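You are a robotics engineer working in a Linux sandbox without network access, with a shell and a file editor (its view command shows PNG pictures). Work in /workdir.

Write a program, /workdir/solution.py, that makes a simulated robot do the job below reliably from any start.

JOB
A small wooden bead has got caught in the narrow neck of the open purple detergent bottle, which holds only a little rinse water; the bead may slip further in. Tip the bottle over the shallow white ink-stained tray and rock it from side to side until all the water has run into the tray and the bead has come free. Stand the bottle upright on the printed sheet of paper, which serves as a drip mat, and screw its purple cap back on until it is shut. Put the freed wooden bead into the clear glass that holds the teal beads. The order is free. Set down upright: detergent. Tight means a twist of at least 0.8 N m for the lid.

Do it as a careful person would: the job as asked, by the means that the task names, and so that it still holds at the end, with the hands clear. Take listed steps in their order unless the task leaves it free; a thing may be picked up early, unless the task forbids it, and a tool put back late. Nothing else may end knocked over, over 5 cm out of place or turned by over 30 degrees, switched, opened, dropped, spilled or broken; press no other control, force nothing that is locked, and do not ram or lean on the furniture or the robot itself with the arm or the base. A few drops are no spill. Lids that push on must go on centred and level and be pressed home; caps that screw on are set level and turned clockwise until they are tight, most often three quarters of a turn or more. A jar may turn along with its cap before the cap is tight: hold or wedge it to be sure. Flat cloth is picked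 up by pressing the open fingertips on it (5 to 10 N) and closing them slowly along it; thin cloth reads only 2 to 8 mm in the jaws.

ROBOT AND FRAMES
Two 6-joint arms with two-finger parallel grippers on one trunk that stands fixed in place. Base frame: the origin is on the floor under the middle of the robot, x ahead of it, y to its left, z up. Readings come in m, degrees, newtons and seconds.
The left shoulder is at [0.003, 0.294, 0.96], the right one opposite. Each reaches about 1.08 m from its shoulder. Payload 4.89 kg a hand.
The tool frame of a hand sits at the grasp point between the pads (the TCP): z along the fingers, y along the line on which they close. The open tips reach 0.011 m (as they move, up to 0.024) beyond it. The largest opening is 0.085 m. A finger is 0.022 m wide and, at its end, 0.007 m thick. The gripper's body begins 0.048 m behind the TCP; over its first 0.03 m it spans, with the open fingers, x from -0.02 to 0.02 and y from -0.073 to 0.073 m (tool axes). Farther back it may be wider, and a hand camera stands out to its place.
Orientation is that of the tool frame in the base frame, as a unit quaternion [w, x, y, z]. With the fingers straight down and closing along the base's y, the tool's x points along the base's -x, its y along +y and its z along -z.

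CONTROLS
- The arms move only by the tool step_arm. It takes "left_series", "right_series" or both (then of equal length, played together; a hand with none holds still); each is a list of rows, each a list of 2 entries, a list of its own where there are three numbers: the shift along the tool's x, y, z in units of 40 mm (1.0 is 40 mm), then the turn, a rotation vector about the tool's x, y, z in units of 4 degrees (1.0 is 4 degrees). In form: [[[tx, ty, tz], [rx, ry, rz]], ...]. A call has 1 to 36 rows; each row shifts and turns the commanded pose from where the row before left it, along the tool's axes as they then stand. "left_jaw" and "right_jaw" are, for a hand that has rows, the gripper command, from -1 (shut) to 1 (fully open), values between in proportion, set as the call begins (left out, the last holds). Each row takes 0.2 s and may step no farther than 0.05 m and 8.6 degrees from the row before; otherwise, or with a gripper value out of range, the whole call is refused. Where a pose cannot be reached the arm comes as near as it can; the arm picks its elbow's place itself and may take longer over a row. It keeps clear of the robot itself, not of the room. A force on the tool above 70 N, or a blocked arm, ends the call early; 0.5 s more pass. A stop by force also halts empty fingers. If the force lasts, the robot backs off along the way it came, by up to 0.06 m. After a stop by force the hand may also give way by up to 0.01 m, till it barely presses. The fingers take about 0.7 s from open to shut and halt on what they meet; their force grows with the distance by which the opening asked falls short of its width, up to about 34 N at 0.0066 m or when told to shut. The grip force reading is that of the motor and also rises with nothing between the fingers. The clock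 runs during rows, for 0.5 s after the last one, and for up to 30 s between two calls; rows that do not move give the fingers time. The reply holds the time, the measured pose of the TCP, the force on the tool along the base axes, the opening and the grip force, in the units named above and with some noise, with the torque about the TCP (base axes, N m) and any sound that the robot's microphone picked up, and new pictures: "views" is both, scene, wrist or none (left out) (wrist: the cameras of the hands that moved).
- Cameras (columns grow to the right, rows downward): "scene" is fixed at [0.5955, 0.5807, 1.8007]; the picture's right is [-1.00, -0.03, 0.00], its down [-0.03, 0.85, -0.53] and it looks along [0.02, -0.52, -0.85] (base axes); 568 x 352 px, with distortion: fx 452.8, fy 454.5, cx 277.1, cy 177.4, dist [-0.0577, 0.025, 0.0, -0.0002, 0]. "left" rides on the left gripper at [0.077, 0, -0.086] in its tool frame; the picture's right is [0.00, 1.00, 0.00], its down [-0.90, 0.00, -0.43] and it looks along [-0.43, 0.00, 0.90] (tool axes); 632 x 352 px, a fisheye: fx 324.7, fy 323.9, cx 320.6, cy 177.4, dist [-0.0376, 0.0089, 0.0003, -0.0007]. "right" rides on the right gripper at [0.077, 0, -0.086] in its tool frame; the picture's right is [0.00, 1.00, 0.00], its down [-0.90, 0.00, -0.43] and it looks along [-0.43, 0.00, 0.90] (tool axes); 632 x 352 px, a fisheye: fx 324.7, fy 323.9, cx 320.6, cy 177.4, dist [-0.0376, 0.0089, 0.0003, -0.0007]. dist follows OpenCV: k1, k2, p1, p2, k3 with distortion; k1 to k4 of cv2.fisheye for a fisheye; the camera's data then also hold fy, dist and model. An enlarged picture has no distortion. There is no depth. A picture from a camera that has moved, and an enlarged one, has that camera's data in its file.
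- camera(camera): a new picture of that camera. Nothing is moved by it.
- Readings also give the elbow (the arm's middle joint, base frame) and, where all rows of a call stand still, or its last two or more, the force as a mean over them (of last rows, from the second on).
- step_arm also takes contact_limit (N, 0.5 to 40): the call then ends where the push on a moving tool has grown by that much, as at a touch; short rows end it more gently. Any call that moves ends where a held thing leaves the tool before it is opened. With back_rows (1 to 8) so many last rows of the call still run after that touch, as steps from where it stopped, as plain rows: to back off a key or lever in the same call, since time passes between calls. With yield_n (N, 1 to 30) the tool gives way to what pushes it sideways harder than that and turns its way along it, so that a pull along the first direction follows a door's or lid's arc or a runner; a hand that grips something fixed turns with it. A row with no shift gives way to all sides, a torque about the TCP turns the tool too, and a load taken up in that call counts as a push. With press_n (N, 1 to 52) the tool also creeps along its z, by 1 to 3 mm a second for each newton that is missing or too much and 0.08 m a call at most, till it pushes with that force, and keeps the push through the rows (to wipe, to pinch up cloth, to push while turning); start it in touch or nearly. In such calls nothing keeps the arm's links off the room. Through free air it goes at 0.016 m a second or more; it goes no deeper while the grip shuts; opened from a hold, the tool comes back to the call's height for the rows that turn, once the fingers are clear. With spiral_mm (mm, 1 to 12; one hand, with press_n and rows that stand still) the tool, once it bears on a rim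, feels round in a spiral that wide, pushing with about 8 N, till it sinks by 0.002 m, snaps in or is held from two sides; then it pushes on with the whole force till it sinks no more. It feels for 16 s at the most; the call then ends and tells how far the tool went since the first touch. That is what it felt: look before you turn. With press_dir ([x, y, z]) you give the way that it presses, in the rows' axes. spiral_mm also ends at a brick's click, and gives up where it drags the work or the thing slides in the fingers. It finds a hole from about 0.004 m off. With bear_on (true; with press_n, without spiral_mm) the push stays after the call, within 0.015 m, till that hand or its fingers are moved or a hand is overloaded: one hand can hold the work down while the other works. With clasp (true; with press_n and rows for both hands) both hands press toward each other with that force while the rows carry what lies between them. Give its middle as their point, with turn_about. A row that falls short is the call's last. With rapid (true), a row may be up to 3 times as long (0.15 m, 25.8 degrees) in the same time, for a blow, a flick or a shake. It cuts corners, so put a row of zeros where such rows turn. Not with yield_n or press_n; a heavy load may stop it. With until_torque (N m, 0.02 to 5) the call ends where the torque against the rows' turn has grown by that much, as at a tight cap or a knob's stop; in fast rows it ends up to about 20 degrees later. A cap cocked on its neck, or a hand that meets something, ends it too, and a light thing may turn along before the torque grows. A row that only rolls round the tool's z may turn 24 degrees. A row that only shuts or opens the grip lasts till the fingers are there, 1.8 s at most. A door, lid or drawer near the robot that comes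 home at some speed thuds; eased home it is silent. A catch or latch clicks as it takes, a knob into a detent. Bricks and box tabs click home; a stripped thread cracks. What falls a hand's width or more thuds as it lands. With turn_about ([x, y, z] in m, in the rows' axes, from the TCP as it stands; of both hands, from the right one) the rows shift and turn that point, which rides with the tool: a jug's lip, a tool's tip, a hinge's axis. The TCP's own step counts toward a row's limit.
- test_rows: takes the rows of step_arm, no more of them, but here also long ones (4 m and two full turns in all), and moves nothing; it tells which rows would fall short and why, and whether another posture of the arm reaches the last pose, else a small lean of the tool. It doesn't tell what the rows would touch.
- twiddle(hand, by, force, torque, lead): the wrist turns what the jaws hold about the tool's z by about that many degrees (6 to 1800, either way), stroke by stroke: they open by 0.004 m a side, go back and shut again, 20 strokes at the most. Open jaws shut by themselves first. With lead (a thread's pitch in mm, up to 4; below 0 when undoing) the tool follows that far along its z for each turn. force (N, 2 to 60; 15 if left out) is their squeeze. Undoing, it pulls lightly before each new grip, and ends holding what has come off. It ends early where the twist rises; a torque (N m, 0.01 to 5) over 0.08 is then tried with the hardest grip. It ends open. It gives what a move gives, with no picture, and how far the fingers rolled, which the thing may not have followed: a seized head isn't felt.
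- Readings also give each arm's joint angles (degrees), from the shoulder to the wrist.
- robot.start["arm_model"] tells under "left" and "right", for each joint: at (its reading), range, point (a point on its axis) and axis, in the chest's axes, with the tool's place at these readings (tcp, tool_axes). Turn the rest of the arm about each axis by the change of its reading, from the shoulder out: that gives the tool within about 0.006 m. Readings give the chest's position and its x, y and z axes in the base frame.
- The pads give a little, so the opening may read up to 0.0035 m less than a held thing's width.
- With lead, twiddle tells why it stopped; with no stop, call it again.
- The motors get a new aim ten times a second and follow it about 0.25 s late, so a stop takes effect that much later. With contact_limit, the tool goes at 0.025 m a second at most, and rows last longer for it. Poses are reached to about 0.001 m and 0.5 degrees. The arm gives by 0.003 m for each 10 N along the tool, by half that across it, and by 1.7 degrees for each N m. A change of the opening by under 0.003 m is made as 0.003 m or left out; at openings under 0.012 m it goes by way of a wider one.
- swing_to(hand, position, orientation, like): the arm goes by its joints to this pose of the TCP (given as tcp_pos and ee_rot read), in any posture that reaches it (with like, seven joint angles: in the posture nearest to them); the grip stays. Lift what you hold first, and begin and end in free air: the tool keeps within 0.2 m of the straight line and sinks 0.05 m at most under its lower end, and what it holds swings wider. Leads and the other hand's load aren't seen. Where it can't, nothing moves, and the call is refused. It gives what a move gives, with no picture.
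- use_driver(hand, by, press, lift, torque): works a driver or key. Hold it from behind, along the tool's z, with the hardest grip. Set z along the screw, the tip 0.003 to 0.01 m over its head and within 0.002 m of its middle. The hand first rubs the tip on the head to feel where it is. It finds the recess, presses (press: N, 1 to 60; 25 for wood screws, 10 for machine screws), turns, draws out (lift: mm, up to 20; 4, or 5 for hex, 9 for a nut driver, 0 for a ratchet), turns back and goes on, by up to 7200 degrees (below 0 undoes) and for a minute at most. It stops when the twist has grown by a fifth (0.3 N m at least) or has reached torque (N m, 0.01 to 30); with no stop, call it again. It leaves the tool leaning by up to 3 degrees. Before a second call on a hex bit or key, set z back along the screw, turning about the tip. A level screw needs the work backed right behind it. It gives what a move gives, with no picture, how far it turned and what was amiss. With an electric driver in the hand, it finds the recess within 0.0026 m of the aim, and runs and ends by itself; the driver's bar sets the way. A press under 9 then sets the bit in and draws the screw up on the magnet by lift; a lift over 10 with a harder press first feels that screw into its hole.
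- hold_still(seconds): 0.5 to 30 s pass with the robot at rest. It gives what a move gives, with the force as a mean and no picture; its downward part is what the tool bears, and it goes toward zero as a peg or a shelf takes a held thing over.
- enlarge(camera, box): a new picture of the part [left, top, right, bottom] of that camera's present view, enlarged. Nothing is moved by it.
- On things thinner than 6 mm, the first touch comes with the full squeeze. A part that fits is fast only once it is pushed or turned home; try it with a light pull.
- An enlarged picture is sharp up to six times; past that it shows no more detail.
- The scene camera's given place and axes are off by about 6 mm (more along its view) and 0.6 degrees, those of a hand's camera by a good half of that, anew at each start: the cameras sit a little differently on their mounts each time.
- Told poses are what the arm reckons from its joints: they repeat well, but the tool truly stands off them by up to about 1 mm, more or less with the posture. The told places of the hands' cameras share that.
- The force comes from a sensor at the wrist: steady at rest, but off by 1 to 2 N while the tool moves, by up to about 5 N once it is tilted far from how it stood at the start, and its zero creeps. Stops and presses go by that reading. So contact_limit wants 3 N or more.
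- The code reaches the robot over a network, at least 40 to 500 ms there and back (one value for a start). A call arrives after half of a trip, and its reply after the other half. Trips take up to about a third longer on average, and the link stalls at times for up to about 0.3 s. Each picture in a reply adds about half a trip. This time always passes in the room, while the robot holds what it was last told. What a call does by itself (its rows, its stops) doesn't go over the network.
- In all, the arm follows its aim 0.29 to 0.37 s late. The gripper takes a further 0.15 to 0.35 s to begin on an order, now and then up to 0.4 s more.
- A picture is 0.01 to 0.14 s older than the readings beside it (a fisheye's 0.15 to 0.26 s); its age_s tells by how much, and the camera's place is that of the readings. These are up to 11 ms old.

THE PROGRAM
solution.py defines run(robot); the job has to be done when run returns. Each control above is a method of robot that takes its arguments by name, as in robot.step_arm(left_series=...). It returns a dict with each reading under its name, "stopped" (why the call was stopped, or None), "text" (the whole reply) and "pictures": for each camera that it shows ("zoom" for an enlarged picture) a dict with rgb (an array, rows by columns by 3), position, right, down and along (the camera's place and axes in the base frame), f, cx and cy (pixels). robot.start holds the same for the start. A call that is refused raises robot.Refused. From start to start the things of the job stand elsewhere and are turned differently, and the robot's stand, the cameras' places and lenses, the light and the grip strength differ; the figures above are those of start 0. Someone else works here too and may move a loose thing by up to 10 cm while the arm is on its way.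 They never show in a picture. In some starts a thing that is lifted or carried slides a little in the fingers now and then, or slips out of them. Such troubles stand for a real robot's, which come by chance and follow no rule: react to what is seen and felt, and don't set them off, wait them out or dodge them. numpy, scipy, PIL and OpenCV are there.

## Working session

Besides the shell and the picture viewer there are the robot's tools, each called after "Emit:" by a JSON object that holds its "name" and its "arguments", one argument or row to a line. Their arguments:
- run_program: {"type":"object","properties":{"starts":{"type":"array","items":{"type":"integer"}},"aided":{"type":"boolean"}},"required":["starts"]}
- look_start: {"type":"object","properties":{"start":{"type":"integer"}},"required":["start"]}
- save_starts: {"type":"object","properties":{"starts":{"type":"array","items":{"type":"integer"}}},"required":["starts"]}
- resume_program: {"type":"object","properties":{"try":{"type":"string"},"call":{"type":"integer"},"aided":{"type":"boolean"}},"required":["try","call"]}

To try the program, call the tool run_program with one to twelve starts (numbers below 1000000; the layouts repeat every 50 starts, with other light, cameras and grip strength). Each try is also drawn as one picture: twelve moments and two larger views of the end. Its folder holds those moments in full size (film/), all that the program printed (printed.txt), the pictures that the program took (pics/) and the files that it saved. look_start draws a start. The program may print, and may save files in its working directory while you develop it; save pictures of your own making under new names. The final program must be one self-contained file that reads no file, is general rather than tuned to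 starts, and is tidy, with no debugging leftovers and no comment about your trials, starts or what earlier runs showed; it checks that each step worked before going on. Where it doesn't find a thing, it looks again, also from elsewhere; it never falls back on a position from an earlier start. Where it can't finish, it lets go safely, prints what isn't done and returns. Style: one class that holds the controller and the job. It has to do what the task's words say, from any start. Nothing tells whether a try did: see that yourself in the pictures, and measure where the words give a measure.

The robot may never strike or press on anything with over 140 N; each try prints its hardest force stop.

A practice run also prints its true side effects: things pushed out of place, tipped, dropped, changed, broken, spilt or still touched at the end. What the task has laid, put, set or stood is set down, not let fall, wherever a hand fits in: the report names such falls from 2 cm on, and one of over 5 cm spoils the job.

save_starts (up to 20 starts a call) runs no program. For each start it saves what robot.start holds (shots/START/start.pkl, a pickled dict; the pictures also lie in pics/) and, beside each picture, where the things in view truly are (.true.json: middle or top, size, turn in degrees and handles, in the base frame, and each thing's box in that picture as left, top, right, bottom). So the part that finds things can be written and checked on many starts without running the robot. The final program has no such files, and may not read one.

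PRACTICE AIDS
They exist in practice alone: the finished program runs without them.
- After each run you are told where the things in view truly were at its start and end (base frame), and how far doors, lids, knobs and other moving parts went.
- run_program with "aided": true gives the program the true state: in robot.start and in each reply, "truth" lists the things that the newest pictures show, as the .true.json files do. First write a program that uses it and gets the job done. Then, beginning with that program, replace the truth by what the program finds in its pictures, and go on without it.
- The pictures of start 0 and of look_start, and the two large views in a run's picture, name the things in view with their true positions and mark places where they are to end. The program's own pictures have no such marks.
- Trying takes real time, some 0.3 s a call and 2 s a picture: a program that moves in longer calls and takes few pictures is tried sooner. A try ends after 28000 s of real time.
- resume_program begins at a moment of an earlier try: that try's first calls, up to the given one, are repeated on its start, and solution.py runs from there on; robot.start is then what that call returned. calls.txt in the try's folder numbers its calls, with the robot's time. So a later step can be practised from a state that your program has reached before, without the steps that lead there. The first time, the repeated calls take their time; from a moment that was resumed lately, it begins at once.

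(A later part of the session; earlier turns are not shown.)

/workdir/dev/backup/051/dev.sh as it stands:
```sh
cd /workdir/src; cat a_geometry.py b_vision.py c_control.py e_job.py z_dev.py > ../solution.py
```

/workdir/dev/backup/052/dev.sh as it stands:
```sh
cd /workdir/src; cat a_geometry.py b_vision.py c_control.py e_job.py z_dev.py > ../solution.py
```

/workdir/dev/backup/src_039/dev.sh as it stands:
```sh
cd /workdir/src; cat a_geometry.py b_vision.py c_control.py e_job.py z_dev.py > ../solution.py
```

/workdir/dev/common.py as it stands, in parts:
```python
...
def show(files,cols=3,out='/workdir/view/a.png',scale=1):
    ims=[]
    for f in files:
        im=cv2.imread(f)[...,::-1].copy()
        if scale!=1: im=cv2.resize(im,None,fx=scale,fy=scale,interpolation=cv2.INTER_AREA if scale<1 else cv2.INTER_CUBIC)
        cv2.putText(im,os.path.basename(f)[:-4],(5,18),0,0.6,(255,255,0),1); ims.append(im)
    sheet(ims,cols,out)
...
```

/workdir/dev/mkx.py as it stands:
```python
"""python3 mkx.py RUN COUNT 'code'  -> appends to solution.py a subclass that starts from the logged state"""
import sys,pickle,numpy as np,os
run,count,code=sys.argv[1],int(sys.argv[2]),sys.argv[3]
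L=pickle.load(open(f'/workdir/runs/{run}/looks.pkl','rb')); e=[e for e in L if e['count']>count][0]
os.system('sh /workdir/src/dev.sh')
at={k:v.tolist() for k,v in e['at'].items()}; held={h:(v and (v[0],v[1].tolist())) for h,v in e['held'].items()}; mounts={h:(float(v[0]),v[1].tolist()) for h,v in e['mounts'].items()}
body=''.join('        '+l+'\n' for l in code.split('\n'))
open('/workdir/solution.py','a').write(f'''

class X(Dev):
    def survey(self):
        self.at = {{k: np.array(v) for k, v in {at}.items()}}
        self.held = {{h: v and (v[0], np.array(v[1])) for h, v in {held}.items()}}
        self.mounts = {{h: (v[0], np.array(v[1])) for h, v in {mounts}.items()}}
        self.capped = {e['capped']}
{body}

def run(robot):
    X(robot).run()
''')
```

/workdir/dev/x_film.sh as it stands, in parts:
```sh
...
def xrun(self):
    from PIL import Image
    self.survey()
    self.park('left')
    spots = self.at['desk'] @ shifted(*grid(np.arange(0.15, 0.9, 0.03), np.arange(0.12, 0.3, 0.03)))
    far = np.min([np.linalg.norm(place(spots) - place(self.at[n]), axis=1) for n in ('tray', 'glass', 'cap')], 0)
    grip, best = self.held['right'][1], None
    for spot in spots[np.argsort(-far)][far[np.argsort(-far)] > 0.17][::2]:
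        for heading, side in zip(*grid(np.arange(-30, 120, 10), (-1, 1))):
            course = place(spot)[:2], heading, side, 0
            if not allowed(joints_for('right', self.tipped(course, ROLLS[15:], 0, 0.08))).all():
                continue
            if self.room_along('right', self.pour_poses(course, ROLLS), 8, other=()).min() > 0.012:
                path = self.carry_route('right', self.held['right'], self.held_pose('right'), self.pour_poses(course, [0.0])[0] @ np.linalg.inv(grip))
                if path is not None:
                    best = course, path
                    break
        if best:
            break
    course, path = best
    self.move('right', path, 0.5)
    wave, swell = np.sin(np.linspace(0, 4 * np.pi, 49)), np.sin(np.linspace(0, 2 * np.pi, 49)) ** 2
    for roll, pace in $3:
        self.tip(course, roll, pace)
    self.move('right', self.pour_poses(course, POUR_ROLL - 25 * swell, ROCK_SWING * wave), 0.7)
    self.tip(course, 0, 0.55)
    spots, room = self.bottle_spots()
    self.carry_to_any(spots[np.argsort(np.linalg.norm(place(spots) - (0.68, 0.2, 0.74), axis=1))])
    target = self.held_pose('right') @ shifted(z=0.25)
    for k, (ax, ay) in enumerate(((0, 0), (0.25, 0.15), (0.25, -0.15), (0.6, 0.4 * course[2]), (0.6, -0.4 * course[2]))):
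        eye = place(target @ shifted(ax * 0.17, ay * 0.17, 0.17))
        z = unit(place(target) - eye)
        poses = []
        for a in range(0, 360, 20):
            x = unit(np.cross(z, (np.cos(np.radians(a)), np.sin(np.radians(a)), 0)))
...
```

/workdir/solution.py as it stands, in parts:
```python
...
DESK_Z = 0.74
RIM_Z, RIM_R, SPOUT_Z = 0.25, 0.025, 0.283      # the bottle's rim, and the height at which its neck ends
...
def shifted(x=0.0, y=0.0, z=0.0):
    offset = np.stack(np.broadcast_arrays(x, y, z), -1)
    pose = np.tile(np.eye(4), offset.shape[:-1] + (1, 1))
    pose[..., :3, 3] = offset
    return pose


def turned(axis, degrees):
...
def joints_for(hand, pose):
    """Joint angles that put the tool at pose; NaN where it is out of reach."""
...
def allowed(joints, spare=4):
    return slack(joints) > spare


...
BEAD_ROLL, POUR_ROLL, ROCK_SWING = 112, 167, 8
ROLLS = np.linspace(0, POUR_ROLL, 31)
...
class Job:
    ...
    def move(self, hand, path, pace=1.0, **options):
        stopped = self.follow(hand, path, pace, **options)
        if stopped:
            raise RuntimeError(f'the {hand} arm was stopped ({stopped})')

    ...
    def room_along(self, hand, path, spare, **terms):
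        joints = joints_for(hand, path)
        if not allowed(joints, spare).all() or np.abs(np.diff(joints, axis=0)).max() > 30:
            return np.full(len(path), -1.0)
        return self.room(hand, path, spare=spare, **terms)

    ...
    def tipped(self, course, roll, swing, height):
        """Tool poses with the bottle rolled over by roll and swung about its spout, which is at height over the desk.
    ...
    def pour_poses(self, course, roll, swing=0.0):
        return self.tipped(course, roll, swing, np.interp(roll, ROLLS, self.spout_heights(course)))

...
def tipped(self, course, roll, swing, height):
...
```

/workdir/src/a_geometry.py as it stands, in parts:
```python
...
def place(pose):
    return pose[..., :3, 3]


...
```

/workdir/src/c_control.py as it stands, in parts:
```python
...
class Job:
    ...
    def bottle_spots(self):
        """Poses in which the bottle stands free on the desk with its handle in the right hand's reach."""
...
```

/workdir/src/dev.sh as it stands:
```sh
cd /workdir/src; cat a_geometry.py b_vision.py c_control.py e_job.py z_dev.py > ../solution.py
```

Emit:
{"name": "resume_program", "arguments": {
  "try": "051_start172",
  "call": 19,
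  "aided": true
}}

```text
start 172: the program ran to its end; ended at 140 s after 27 calls; force stops 0; side effects: spilled 17 ml or g; detergent is still touched; something was spilt; picture: runs/062_start172/film.png
truly, at the start (base frame, m): laundry detergent middle [0.835, 0.17, 0.881], turned -146.0 degrees; mixing tray middle [0.559, 0.165, 0.748], turned -18.0 degrees; paper sheet middle [1.047, -0.177, 0.74], its own corners [[0.87, -0.187, 0.74], [1.012, -0.35, 0.74], [1.223, -0.167, 0.74], [1.081, -0.004, 0.74]], 100% lying open; wooden bead middle [0.843, 0.176, 0.99], turned 124.0 degrees; bead jar middle [0.566, 0.482, 0.786], turned 8.0 degrees
truly, at the end (base frame, m): laundry detergent middle [0.721, 0.187, 0.897], turned -105.0 degrees; mixing tray middle [0.559, 0.165, 0.748], turned -18.0 degrees; paper sheet middle [1.047, -0.176, 0.74], its own corners [[0.871, -0.184, 0.74], [1.011, -0.348, 0.74], [1.223, -0.167, 0.74], [1.083, -0.003, 0.74]], 100% lying open; wooden bead middle [0.979, -0.023, 0.748], turned 122.0 degrees; bead jar middle [0.566, 0.482, 0.786], turned 8.0 degrees; lid middle [0.721, 0.014, 0.76], turned -45.0 degrees
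```

```bash
cd /workdir; sh dev/x_film.sh '(0,50,130,167)' '(0,40,40,20)' '((70,0.6),(167,0.6))'
```

```text
(no output)
```

Emit:
{"name": "resume_program", "arguments": {
  "try": "051_start172",
  "call": 19,
  "aided": true
}}

```text
start 172: the program ran to its end; ended at 134 s after 27 calls; force stops 0; side effects: spilled 19 ml or g; detergent is still touched; something was spilt; picture: runs/063_start172/film.png
truly, at the start (base frame, m): laundry detergent middle [0.835, 0.17, 0.881], turned -146.0 degrees; mixing tray middle [0.559, 0.165, 0.748], turned -18.0 degrees; paper sheet middle [1.047, -0.177, 0.74], its own corners [[0.87, -0.187, 0.74], [1.012, -0.35, 0.74], [1.223, -0.167, 0.74], [1.081, -0.004, 0.74]], 100% lying open; wooden bead middle [0.843, 0.176, 0.99], turned 124.0 degrees; bead jar middle [0.566, 0.482, 0.786], turned 8.0 degrees
truly, at the end (base frame, m): laundry detergent middle [0.721, 0.187, 0.897], turned -105.0 degrees; mixing tray middle [0.559, 0.165, 0.748], turned -18.0 degrees; paper sheet middle [1.047, -0.177, 0.74], its own corners [[0.87, -0.187, 0.74], [1.012, -0.35, 0.74], [1.223, -0.167, 0.74], [1.081, -0.004, 0.74]], 100% lying open; wooden bead middle [0.684, 0.223, 0.748], turned -64.0 degrees; bead jar middle [0.566, 0.482, 0.786], turned 8.0 degrees; lid middle [0.721, 0.014, 0.76], turned -45.0 degrees
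```

```bash
cd /workdir/dev; python3 -c "
from common import *
import glob
show(sorted(glob.glob('/workdir/runs/062_start172/mouth*'))+sorted(glob.glob('/workdir/runs/063_start172/mouth*')),5,scale=0.5)"
```

```text
(no output)
```

View /workdir/view/a.png

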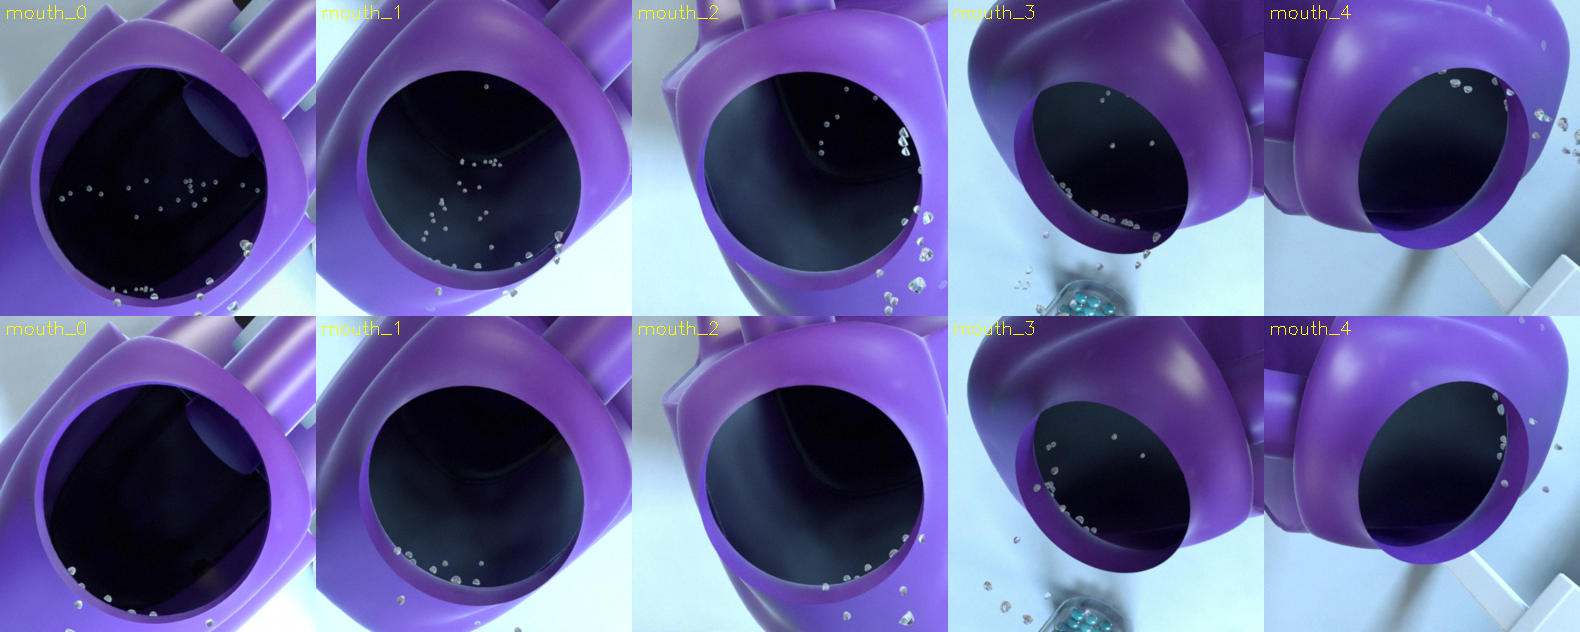

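```bash
cd /workdir; python3 - <<'E'
s=open('dev/x_film.sh').read()
s=s.replace("""    self.move('right', self.pour_poses(course, POUR_ROLL - 25 * swell, ROCK_SWING * wave), 0.7)
""","""    a = np.linspace(0, 1, 60)
    def free(roll, lean):
        middle, heading, side, _ = course
        roll, lean = np.broadcast_arrays(roll, lean)
        return shifted(*middle, DESK_Z + 0.05) @ turned('z', heading + 180) @ turned('y', -lean) @ turned('x', side * roll) @ shifted(z=-SPOUT_Z) @ self.held['right'][1]
    $4
""")
s=s.replace("""            if self.room_along('right', self.pour_poses(course, ROLLS), 8, other=()).min() > 0.012:""","""            if self.room_along('right', self.pour_poses(course, ROLLS), 8, other=()).min() > 0.012 and allowed(joints_for('right', self.tipped(course, np.arange(160, ${TOP:-168}), 0, 0.05))).all() and np.abs(np.diff(joints_for('right', self.tipped(course, np.arange(160, ${TOP:-168}), 0, 0.05)), axis=0)).max() < 10:""")
open('dev/x_film.sh','w').write(s)
E
TOP=198 sh dev/x_film.sh '(0,70,115,155)' '(0,3,3,10)' '((70, 0.6), (90, 0.4), (BEAD_ROLL, 0.2), (126, 0.2), (145, 0.2), (POUR_ROLL, 0.2))' "self.move('right', free(167 + 13 * a, 10 - 10 * a), 0.3); self.call('hold_still', seconds=8); self.move('right', free(180 + 15 * np.sin(4 * np.pi * a), 12 * np.sin(2 * np.pi * a)), 0.5); self.call('hold_still', seconds=8); self.move('right', free(180 - 13 * a, 10 * a), 0.3)"; python3 -c "import ast;ast.parse(open('/workdir/solution.py').read())"
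```

```text
(no output)
```

Emit:
{"name": "resume_program", "arguments": {
  "try": "051_start172",
  "call": 19,
  "aided": true
}}

```text
start 172: the program crashed; ended at 46 s after 1 calls; force stops 0; side effects: detergent is still touched; picture: runs/064_start172/film.png
truly, at the start (base frame, m): laundry detergent middle [0.835, 0.17, 0.881], turned -146.0 degrees; mixing tray middle [0.559, 0.165, 0.748], turned -18.0 degrees; paper sheet middle [1.047, -0.177, 0.74], its own corners [[0.87, -0.187, 0.74], [1.012, -0.35, 0.74], [1.223, -0.167, 0.74], [1.081, -0.004, 0.74]], 100% lying open; wooden bead middle [0.843, 0.176, 0.99], turned 124.0 degrees; bead jar middle [0.566, 0.482, 0.786], turned 8.0 degrees
truly, at the end (base frame, m): laundry detergent middle [0.835, 0.17, 0.901], turned -146.0 degrees; mixing tray middle [0.559, 0.165, 0.748], turned -18.0 degrees; paper sheet middle [1.047, -0.177, 0.74], its own corners [[0.87, -0.187, 0.74], [1.012, -0.35, 0.74], [1.223, -0.167, 0.74], [1.081, -0.004, 0.74]], 100% lying open; wooden bead middle [0.844, 0.176, 1.01], turned 124.0 degrees; bead jar middle [0.566, 0.482, 0.786], turned 8.0 degrees; lid middle [0.721, 0.014, 0.76], turned -45.0 degrees
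Traceback (most recent call last):
  File "solution.py", line 1738, in run
    X(robot).run()
    ~~~~~~~~~~~~^^
  File "solution.py", line 1770, in xrun
    course, path = best
    ^^^^^^^^^^^^
TypeError: cannot unpack non-iterable NoneType object
```

```bash
cd /workdir/dev; python3 -c "
from common import *
import glob
show(sorted(glob.glob('/workdir/runs/064_start172/mouth*')),5,scale=0.5)"
```

```text
Traceback (most recent call last):
  File "<string>", line 4, in <module>
    show(sorted(glob.glob('/workdir/runs/064_start172/mouth*')),5,scale=0.5)
    ~~~~^^^^^^^^^^^^^^^^^^^^^^^^^^^^^^^^^^^^^^^^^^^^^^^^^^^^^^^^^^^^^^^^^^^^
  File "/workdir/dev/common.py", line 49, in show
    sheet(ims,cols,out)
    ~~~~~^^^^^^^^^^^^^^
  File "/workdir/dev/common.py", line 10, in sheet
    h=max(i.shape[0] for i in ims); w=max(i.shape[1] for i in ims)
ValueError: max() iterable argument is empty
```

View /workdir/view/a.png

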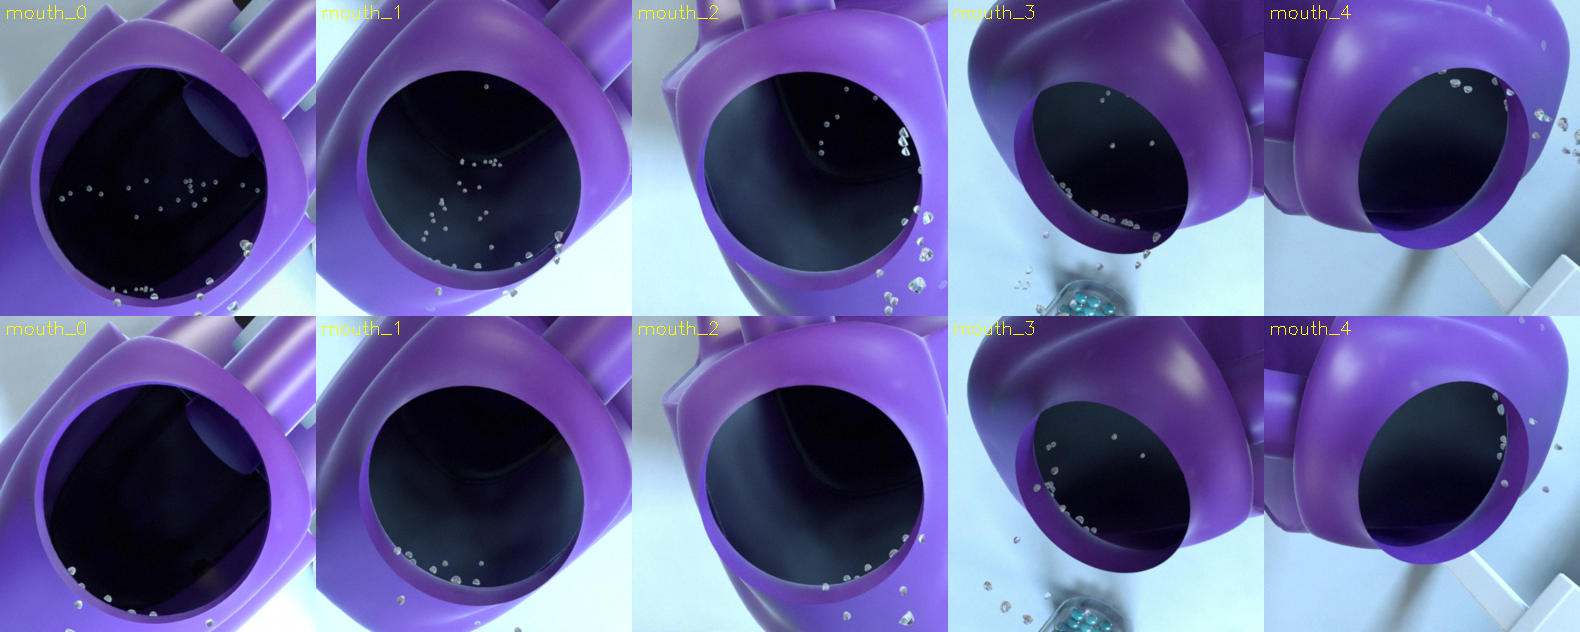

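```bash
cd /workdir; TOP=179 sh dev/x_film.sh '(0,70,115,155)' '(0,3,3,10)' '((70, 0.6), (90, 0.4), (BEAD_ROLL, 0.2), (126, 0.2), (145, 0.2), (POUR_ROLL, 0.2))' "self.move('right', free(167 + 11 * a, 10 - 10 * a), 0.3); self.call('hold_still', seconds=8); self.move('right', free(168 + 10 * np.cos(4 * np.pi * a), 12 * np.sin(2 * np.pi * a)), 0.5); self.call('hold_still', seconds=8); self.move('right', free(178 - 11 * a, 10 * a), 0.3)"; python3 -c "import ast;ast.parse(open('/workdir/solution.py').read())"
```

```text
(no output)
```

Emit:
{"name": "resume_program", "arguments": {
  "try": "051_start172",
  "call": 19,
  "aided": true
}}

```text
start 172: the program crashed; ended at 46 s after 1 calls; force stops 0; side effects: detergent is still touched; picture: runs/065_start172/film.png
truly, at the start (base frame, m): laundry detergent middle [0.835, 0.17, 0.881], turned -146.0 degrees; mixing tray middle [0.559, 0.165, 0.748], turned -18.0 degrees; paper sheet middle [1.047, -0.177, 0.74], its own corners [[0.87, -0.187, 0.74], [1.012, -0.35, 0.74], [1.223, -0.167, 0.74], [1.081, -0.004, 0.74]], 100% lying open; wooden bead middle [0.843, 0.176, 0.99], turned 124.0 degrees; bead jar middle [0.566, 0.482, 0.786], turned 8.0 degrees
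truly, at the end (base frame, m): laundry detergent middle [0.835, 0.17, 0.901], turned -146.0 degrees; mixing tray middle [0.559, 0.165, 0.748], turned -18.0 degrees; paper sheet middle [1.047, -0.177, 0.74], its own corners [[0.87, -0.187, 0.74], [1.012, -0.35, 0.74], [1.223, -0.167, 0.74], [1.081, -0.004, 0.74]], 100% lying open; wooden bead middle [0.844, 0.176, 1.01], turned 124.0 degrees; bead jar middle [0.566, 0.482, 0.786], turned 8.0 degrees; lid middle [0.721, 0.014, 0.76], turned -45.0 degrees
Traceback (most recent call last):
  File "solution.py", line 1738, in run
    X(robot).run()
    ~~~~~~~~~~~~^^
  File "solution.py", line 1770, in xrun
    course, path = best
    ^^^^^^^^^^^^
TypeError: cannot unpack non-iterable NoneType object
```

```bash
cd /workdir; sh dev/x_film.sh '(0,70,115,155)' '(0,3,3,10)' '((70, 0.6), (90, 0.4), (BEAD_ROLL, 0.2), (126, 0.2), (145, 0.2), (POUR_ROLL, 0.2))' "self.move('right', free(167, 10 - 10 * a), 0.3); self.call('hold_still', seconds=10); self.move('right', free(157 + 10 * np.cos(6 * np.pi * a), 7 - 7 * np.cos(2 * np.pi * a)), 0.8); self.call('hold_still', seconds=10); self.move('right', free(167, 10 * a), 0.3)"; python3 -c "import ast;ast.parse(open('/workdir/solution.py').read())"
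```

```text
(no output)
```

Emit:
{"name": "resume_program", "arguments": {
  "try": "051_start172",
  "call": 19,
  "aided": true
}}

```text
start 172: the program ran to its end; ended at 154 s after 31 calls; force stops 0; side effects: spilled 16 ml or g; detergent is still touched; something was spilt; picture: runs/066_start172/film.png
truly, at the start (base frame, m): laundry detergent middle [0.835, 0.17, 0.881], turned -146.0 degrees; mixing tray middle [0.559, 0.165, 0.748], turned -18.0 degrees; paper sheet middle [1.047, -0.177, 0.74], its own corners [[0.87, -0.187, 0.74], [1.012, -0.35, 0.74], [1.223, -0.167, 0.74], [1.081, -0.004, 0.74]], 100% lying open; wooden bead middle [0.843, 0.176, 0.99], turned 124.0 degrees; bead jar middle [0.566, 0.482, 0.786], turned 8.0 degrees
truly, at the end (base frame, m): laundry detergent middle [0.72, 0.186, 0.897], turned -105.0 degrees; mixing tray middle [0.559, 0.165, 0.748], turned -18.0 degrees; paper sheet middle [1.047, -0.177, 0.74], its own corners [[0.87, -0.187, 0.74], [1.012, -0.35, 0.74], [1.223, -0.167, 0.74], [1.081, -0.004, 0.74]], 100% lying open; bead jar middle [0.566, 0.482, 0.786], turned 8.0 degrees; lid middle [0.721, 0.014, 0.76], turned -45.0 degrees
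```

```bash
cd /workdir/dev; python3 -c "
from common import *
import glob
show(sorted(glob.glob('/workdir/runs/066_start172/mouth*')),3,scale=0.7)"
```

```text
(no output)
```

View /workdir/view/a.png

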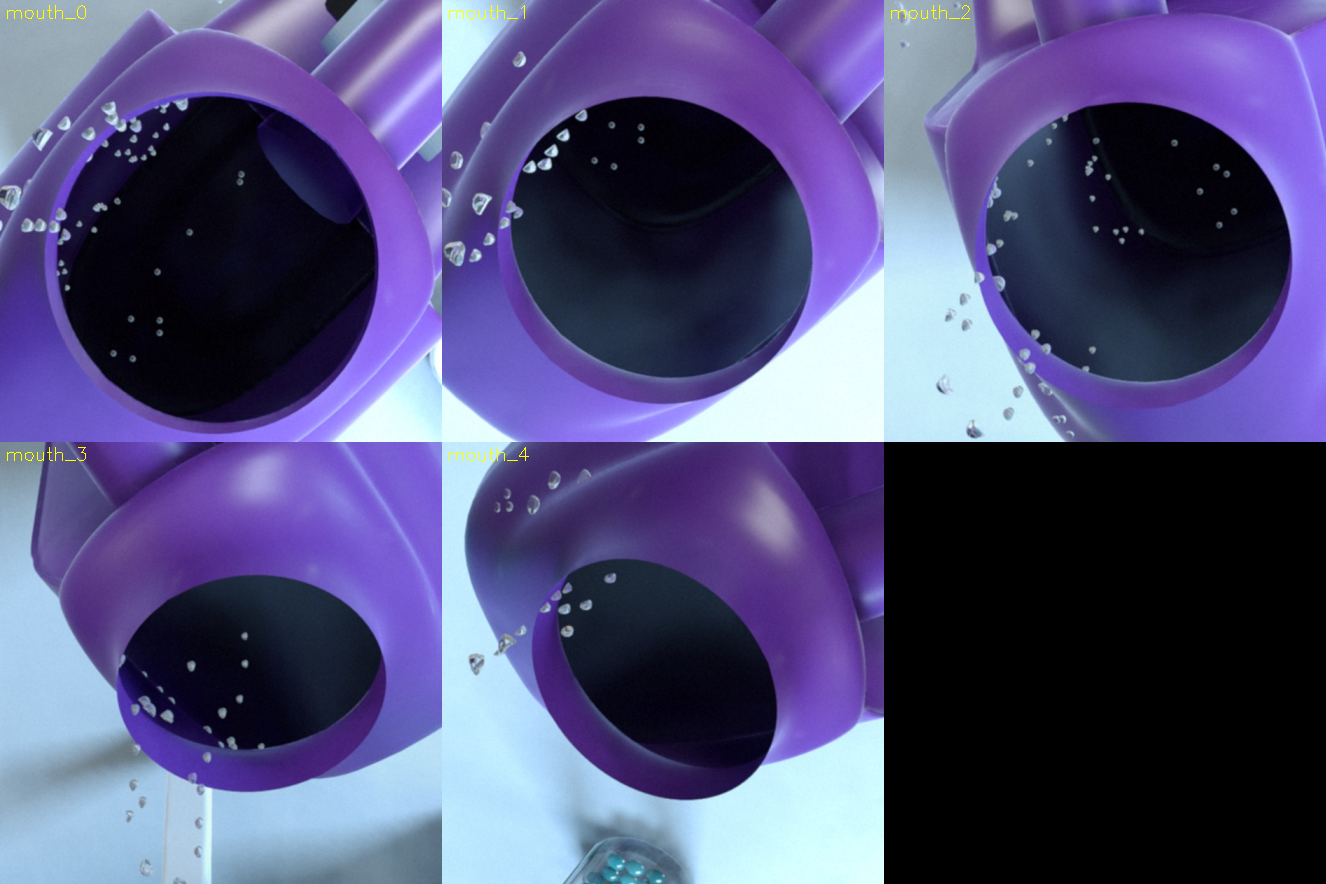

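```bash
cd /workdir; R="self.move('right', self.pour_poses(course, POUR_ROLL - 25 * swell, ROCK_SWING * wave), 0.7)"; echo "$R" > /tmp/rock; sh dev/x_film.sh '(0,50,130,167)' '(0,40,40,20)' '((70,0.6),(112,0.6),(167,0.3))' "$R"
```

```text
(no output)
```

Emit:
{"name": "resume_program", "arguments": {
  "try": "051_start172",
  "call": 19,
  "aided": true
}}

```text
start 172: the program ran to its end; ended at 140 s after 28 calls; force stops 0; side effects: spilled 17 ml or g; detergent is still touched; something was spilt; picture: runs/067_start172/film.png
truly, at the start (base frame, m): laundry detergent middle [0.835, 0.17, 0.881], turned -146.0 degrees; mixing tray middle [0.559, 0.165, 0.748], turned -18.0 degrees; paper sheet middle [1.047, -0.177, 0.74], its own corners [[0.87, -0.187, 0.74], [1.012, -0.35, 0.74], [1.223, -0.167, 0.74], [1.081, -0.004, 0.74]], 100% lying open; wooden bead middle [0.843, 0.176, 0.99], turned 124.0 degrees; bead jar middle [0.566, 0.482, 0.786], turned 8.0 degrees
truly, at the end (base frame, m): laundry detergent middle [0.721, 0.187, 0.896], turned -105.0 degrees; mixing tray middle [0.559, 0.165, 0.748], turned -18.0 degrees; paper sheet middle [1.047, -0.177, 0.74], its own corners [[0.87, -0.187, 0.74], [1.012, -0.35, 0.74], [1.223, -0.167, 0.74], [1.081, -0.004, 0.74]], 100% lying open; wooden bead middle [0.675, 0.228, 0.748], turned 150.0 degrees; bead jar middle [0.566, 0.482, 0.786], turned 8.0 degrees; lid middle [0.721, 0.014, 0.76], turned -45.0 degrees
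```

```bash
cd /workdir; sh dev/x_film.sh '(0,30,130,167)' '(0,25,25,15)' '((70,0.6),(167,0.6))' "$(cat /tmp/rock)"
```

```text
(no output)
```

Emit:
{"name": "resume_program", "arguments": {
  "try": "051_start172",
  "call": 19,
  "aided": true
}}

```text
start 172: the program crashed; ended at 72 s after 6 calls; force stops 0; side effects: detergent tipped; spilled 18 ml or g; detergent is still touched; something was spilt; picture: runs/068_start172/film.png
truly, at the start (base frame, m): laundry detergent middle [0.835, 0.17, 0.881], turned -146.0 degrees; mixing tray middle [0.559, 0.165, 0.748], turned -18.0 degrees; paper sheet middle [1.047, -0.177, 0.74], its own corners [[0.87, -0.187, 0.74], [1.012, -0.35, 0.74], [1.223, -0.167, 0.74], [1.081, -0.004, 0.74]], 100% lying open; wooden bead middle [0.843, 0.176, 0.99], turned 124.0 degrees; bead jar middle [0.566, 0.482, 0.786], turned 8.0 degrees
truly, at the end (base frame, m): laundry detergent middle [1.04, -0.25, 0.888], turned 152.0 degrees; mixing tray middle [0.559, 0.165, 0.748], turned -18.0 degrees; paper sheet middle [1.046, -0.177, 0.74], its own corners [[0.87, -0.187, 0.74], [1.012, -0.35, 0.74], [1.222, -0.167, 0.74], [1.081, -0.004, 0.74]], 100% lying open; wooden bead middle [1.043, -0.175, 0.748], turned -42.0 degrees; bead jar middle [0.566, 0.482, 0.786], turned 8.0 degrees; lid middle [0.721, 0.014, 0.76], turned -45.0 degrees; earbud case middle [1.351, -0.184, 0.754], turned -5.0 degrees; phone charger middle [1.404, -0.152, 0.898], turned -25.0 degrees; desk lamp middle [1.354, -0.283, 0.911], turned -45.0 degrees
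Traceback (most recent call last):
  File "solution.py", line 1738, in run
    X(robot).run()
    ~~~~~~~~~~~~^^
  File "solution.py", line 1780, in xrun
    self.move('right', self.pour_poses(course, POUR_ROLL - 25 * swell, ROCK_SWING * wave), 0.7)
    ~~~~~~~~~^^^^^^^^^^^^^^^^^^^^^^^^^^^^^^^^^^^^^^^^^^^^^^^^^^^^^^^^^^^^^^^^^^^^^^^^^^^^^^^^^^
  File "solution.py", line 644, in move
    raise RuntimeError(f'the {hand} arm was stopped ({stopped})')
RuntimeError: the right arm was stopped (fell short)
```

```bash
cd /workdir/dev; python3 -c "
from common import *
import glob
show(sorted(glob.glob('/workdir/runs/067_start172/mouth*'))+sorted(glob.glob('/workdir/runs/068_start172/mouth*')),5,scale=0.5)"
```

```text
(no output)
```

View /workdir/view/a.png

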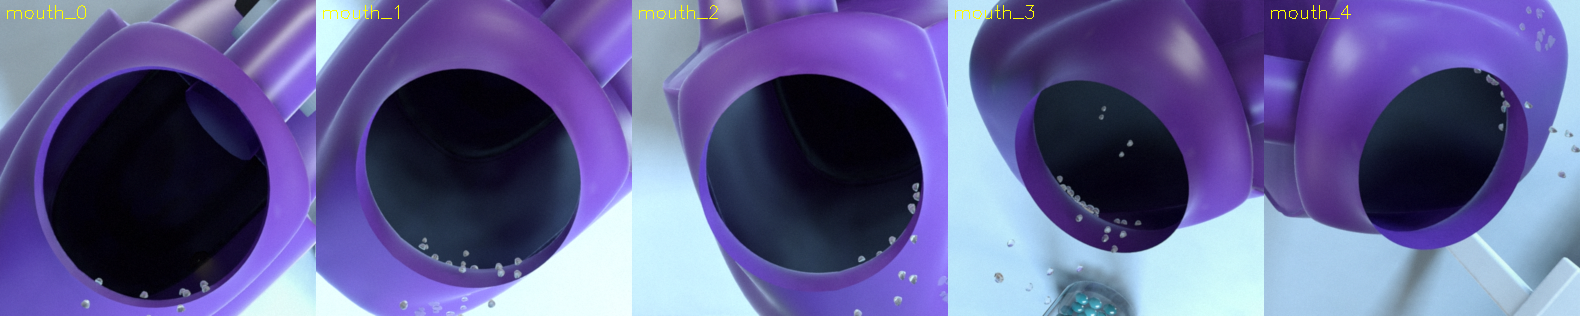

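```bash
cd /workdir; python3 - <<'E'
s=open('dev/x_film.sh').read()
s=s.replace("""for n in ('tray', 'glass', 'cap')], 0)""","""for n in ('tray', 'glass', 'cap')] + [np.linalg.norm(place(spots) - (1.047, -0.177, 0.74), axis=1) - 0.15], 0)""").replace("> 0.17][::2]","> 0.14]").replace("    course, path = best\n","    course, path = best\n    print(course)\n")
s=s.replace("    spots, room = self.bottle_spots()","    if ${QUICK:-0}: return\n    spots, room = self.bottle_spots()")
open('dev/x_film.sh','w').write(s)
E
QUICK=1 sh dev/x_film.sh '(0,50,130,167)' '(0,40,40,20)' '((70,0.6),(167,0.6))' "self.call('hold_still', seconds=3)"
```

```text
(no output)
```

Emit:
{"name": "resume_program", "arguments": {
  "try": "051_start172",
  "call": 19,
  "aided": true
}}

```text
start 172: the program ran to its end; ended at 85 s after 8 calls; force stops 0; side effects: spilled 22 ml or g; detergent is still touched; something was spilt; picture: runs/069_start172/film.png
truly, at the start (base frame, m): laundry detergent middle [0.835, 0.17, 0.881], turned -146.0 degrees; mixing tray middle [0.559, 0.165, 0.748], turned -18.0 degrees; paper sheet middle [1.047, -0.177, 0.74], its own corners [[0.87, -0.187, 0.74], [1.012, -0.35, 0.74], [1.223, -0.167, 0.74], [1.081, -0.004, 0.74]], 100% lying open; wooden bead middle [0.843, 0.176, 0.99], turned 124.0 degrees; bead jar middle [0.566, 0.482, 0.786], turned 8.0 degrees
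truly, at the end (base frame, m): laundry detergent middle [0.775, 0.045, 0.966], turned -170.0 degrees; mixing tray middle [0.559, 0.165, 0.748], turned -18.0 degrees; paper sheet middle [1.047, -0.177, 0.74], its own corners [[0.87, -0.187, 0.74], [1.012, -0.35, 0.74], [1.223, -0.167, 0.74], [1.081, -0.004, 0.74]], 100% lying open; wooden bead middle [0.722, 0.227, 0.749], turned -90.0 degrees; bead jar middle [0.566, 0.482, 0.786], turned 8.0 degrees; lid middle [0.721, 0.014, 0.76], turned -45.0 degrees
(array([0.74336953, 0.22133067]), np.int64(10), np.int64(1), 0)
```

```bash
cd /workdir; QUICK=1 sh dev/x_film.sh '(0,70,115,155)' '(0,3,3,10)' '((70, 0.6), (90, 0.4), (BEAD_ROLL, 0.2), (126, 0.2), (145, 0.2), (POUR_ROLL, 0.2))' "$(cat /tmp/rock)"
```

```text
(no output)
```

Emit:
{"name": "resume_program", "arguments": {
  "try": "051_start172",
  "call": 19,
  "aided": true
}}

```text
start 172: the program ran to its end; ended at 103 s after 12 calls; force stops 0; side effects: spilled 21 ml or g; detergent is still touched; something was spilt; picture: runs/070_start172/film.png
truly, at the start (base frame, m): laundry detergent middle [0.835, 0.17, 0.881], turned -146.0 degrees; mixing tray middle [0.559, 0.165, 0.748], turned -18.0 degrees; paper sheet middle [1.047, -0.177, 0.74], its own corners [[0.87, -0.187, 0.74], [1.012, -0.35, 0.74], [1.223, -0.167, 0.74], [1.081, -0.004, 0.74]], 100% lying open; wooden bead middle [0.843, 0.176, 0.99], turned 124.0 degrees; bead jar middle [0.566, 0.482, 0.786], turned 8.0 degrees
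truly, at the end (base frame, m): laundry detergent middle [0.766, 0.064, 0.967], turned 180.0 degrees; mixing tray middle [0.559, 0.165, 0.748], turned -18.0 degrees; paper sheet middle [1.047, -0.177, 0.74], its own corners [[0.87, -0.187, 0.74], [1.012, -0.35, 0.74], [1.223, -0.167, 0.74], [1.081, -0.004, 0.74]], 100% lying open; wooden bead middle [0.735, 0.22, 0.749], turned 33.0 degrees; bead jar middle [0.566, 0.482, 0.786], turned 8.0 degrees; lid middle [0.721, 0.014, 0.76], turned -45.0 degrees
(array([0.76466116, 0.24246516]), np.int64(0), np.int64(1), 0)
```

```bash
cd /workdir; sh src/dev.sh; cd dev; cat st.py; sed -n 1,200p fake.py
```

```text
"""rebuild a Job from a logged look"""
import pickle,glob,numpy as np,types
src=''.join(open('/workdir/src/'+f).read() for f in ('a_geometry.py','b_vision.py','c_control.py','e_job.py'))
G={}; exec(compile(src,'sol','exec'),G); globals().update({k:v for k,v in G.items() if not k.startswith('__')})
np.set_printoptions(suppress=True,precision=3,linewidth=190)
def looks(run): return pickle.load(open(f'/workdir/runs/{run}/looks.pkl','rb'))
def job(run,count=None):
    L=looks(run); e=L[-1] if count is None else [e for e in L if e['count']==count][0]
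    j=Job(types.SimpleNamespace(start=e['now'])); j.at=dict(e['at']); j.held=dict(e['held']); j.capped=e['capped']; j.mounts=e['mounts']
    for h,n,d,g in e.get('grips',[]): j.held[h]=(n,g)
    return j,e
"""kinematic stand-in robot to test planning"""
import sys,io,contextlib,time,traceback,numpy as np
from common import load,truth,shift
src=''.join(open('/workdir/src/'+f).read() for f in ('a_geometry.py','b_vision.py','c_control.py','e_job.py'))
G={}; exec(compile(src,'sol','exec'),G); globals().update({k:v for k,v in G.items() if not k.startswith('__')})
class Fake:
    class Refused(Exception): pass
    def __init__(s,n,rng=None):
        st=load(n); s.T={}; s.q={}; s.w={'left':.085,'right':.085}; s.t=0; s.hold={}; s.tw=0; s.calls=0; s.pics=0
        for h in s.w:
            T=shifted(*st[h+'_tcp_pos']); T[:3,:3]=Rotation.from_quat(np.roll(st[h+'_ee_rot'],-1)).as_matrix(); s.T[h]=T; s.q[h]=np.delete(st[h+'_joint angles'],2)
        t=truth(n); s.paper=t['paper sheet']
        s.P={k:standing(*t[m]['centre'][:2],t[m]['yaw']) for k,m in (('bottle','laundry detergent'),('tray','mixing tray'),('glass','bead jar'))}
        s.P['cap']=standing(*(shift(n)[:2]+(0.686,-0.021)))
        if rng is not None:
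            s.P['bottle']=s.P['bottle']@turned('z',rng.uniform(0,360)); s.P['tray']=s.P['tray']@turned('z',rng.uniform(0,360))
        s.P['bead']=s.P['tray']@shifted(0.01,0.01,0.013)
        c=np.array(s.paper['own_corners']); e=max((c[1]-c[0],c[3]-c[0]),key=np.linalg.norm); s.P['paper']=standing(*s.paper['centre'][:2],np.degrees(np.arctan2(e[1],e[0])))
        s.desk=shifted(*shift(n))@standing(0.382*.7071,0.418*.7071,-45)
        s.start=s.reply()
    def reply(s,stopped=None):
        o={'t':s.t,'stopped':stopped,'right_mean force':[0,0,0]}
        for h in s.w:
            o[h+'_tcp_pos']=place(s.T[h]).tolist(); o[h+'_ee_rot']=np.roll(Rotation.from_matrix(s.T[h][:3,:3]).as_quat(),1).tolist()
            o[h+'_joint angles']=np.insert(s.q[h],2,0).tolist(); o[h+'_grip_width']=s.w[h]; o[h+'_force']=[0,0,0]; o[h+'_moment']=[0,0,max(0,(s.tw-265)*.06)]
        return o
    def camera(s,camera): s.pics+=1; return s.reply()
    def hold_still(s,seconds): s.t+=seconds; return s.reply()
    def swing_to(s,hand,position,orientation,like):
        s.q[hand]=np.delete(like,2); assert allowed(s.q[hand]),(hand,s.q[hand]); s.T[hand]=link_frames(hand,s.q[hand])[3]; return s.reply()
    def step_arm(s,**a):
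        h='left' if 'left_series' in a else 'right'; rows=a[h+'_series']; assert 1<=len(rows)<=36; s.calls+=1; s.t+=.7+.2*len(rows)
        if h+'_jaw' in a:
            s.w[h]=(a[h+'_jaw']+1)/2*.085; s.hold.pop(h,None)
            if s.w[h]==0:
                for k,l,w in (('cap',(0,0,.032),.058),('cap',(0,0,.02),.058),('bottle',(.07,0,.157),.024),('bottle',(0,0,.258),.052),('bead',(0,0,.016),.019)):
                    if np.linalg.norm(place(s.P[k]@shifted(*l))-place(s.T[h]))<.012: s.hold[h]=(k,np.linalg.inv(s.T[h])@s.P[k]); s.w[h]=w; break
        for t,r in rows:
            assert np.linalg.norm(t)*.04<=.05 and (np.linalg.norm(r)*4<=8.6 or not any(r[:2]+t)),(t,r)
            D=shifted(*np.multiply(t,.04)); D[:3,:3]=Rotation.from_rotvec(np.multiply(r,4),degrees=True).as_matrix(); s.T[h]=s.T[h]@D
            s.q[h]=joints_for(h,s.T[h]); assert np.isfinite(s.q[h]).all() and abs(s.q[h][5])<175,('reach',h,s.q[h])
            k=s.hold.get(h,[None])[0]
            if k: s.P[k]=s.T[h]@s.hold[h][1]
            if k=='cap' and np.linalg.norm(t)<.02 and place(s.P[k])[2]<.995 and place(s.P[k])[2]>.9:
                s.tw+=r[2]*4
                if 'until_torque' in a and s.tw>268: return s.reply('torque')
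            if 'contact_limit' in a and len(rows)>1 and rows[0]==rows[-1]:
                z=place(s.P[k])[2] if k else place(s.T[h])[2]
                if k in HEIGHTS and not (k=='cap' and z>.9): z=apply(s.P[k],SKINS[k])[:,2].min()+(.25 if k=='cap' else 0)
                if not k and s.w[h]==0 and np.linalg.norm((middle_of('cap',s.P['cap'])-place(s.T[h]))[:2])<.01:
                    if s.P['cap'][2,2]>.7 and z<.804: return s.reply('touch')
                    continue
                if z<{'bottle':.7401,'cap':.9901,'bead':.794,None:.7668}[k]: return s.reply('touch')
        return s.reply()
class Sim(Job):
    def look(s,*hands):
        G['match']=lambda *a:(s.robot.desk,1); s.robot.pics+=len(hands); return list(hands)
    def sighting(s,name,pictures,reach):
        P=s.robot.P[name]
        if name in HEIGHTS and abs(P[2,2])<.7: return P,1
        return (shifted(*place(P)) if name=='bead' else standing(*place(P)[:2],yaw_of(P) if name not in('cap','glass') else 0)),1
    def check_grip(s,*a,**k): return True
    def check_cap(s,*a): pass
if __name__=='__main__':
    rand=len(sys.argv)>3
    for n in range(int(sys.argv[1]),int(sys.argv[2])):
        f=Fake(n%40,np.random.default_rng(n) if rand else None); t0=time.time(); buf=io.StringIO(); log=[]
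        j=Sim(f)
        for name in ('plan_transfer','plan_pour'):
            def wrap(fn,name=name):
                def g(*a,**k):
                    r=fn(*a,**k); log.append(('%s %s p%d %.2f'%(a[0],a[1],np.degrees(np.arcsin(-r[0][2,2])),np.linalg.norm(place(r[1])-place(j.at[a[1]]))) if r else 'none') if name=='plan_transfer' else 'pour %d %d %d '%r[0][1:4]+str(np.interp((103,135,160),ROLLS,j.spout_heights(r[0])).round(3))); return r
                return g
            setattr(j,name,wrap(getattr(j,name)))
        try:
            with contextlib.redirect_stdout(buf): j.run()
            res='ok' if not buf.getvalue() else buf.getvalue()
        except Exception as e:
            res='FAIL '+repr(e)+' '+'/'.join(f.name for f in traceback.extract_tb(e.__traceback__)[2:])
        print(n,res,'cpu %.1f simt %d calls %d pics %d'%(time.time()-t0,f.t,f.calls,f.pics),log,flush=True)
```

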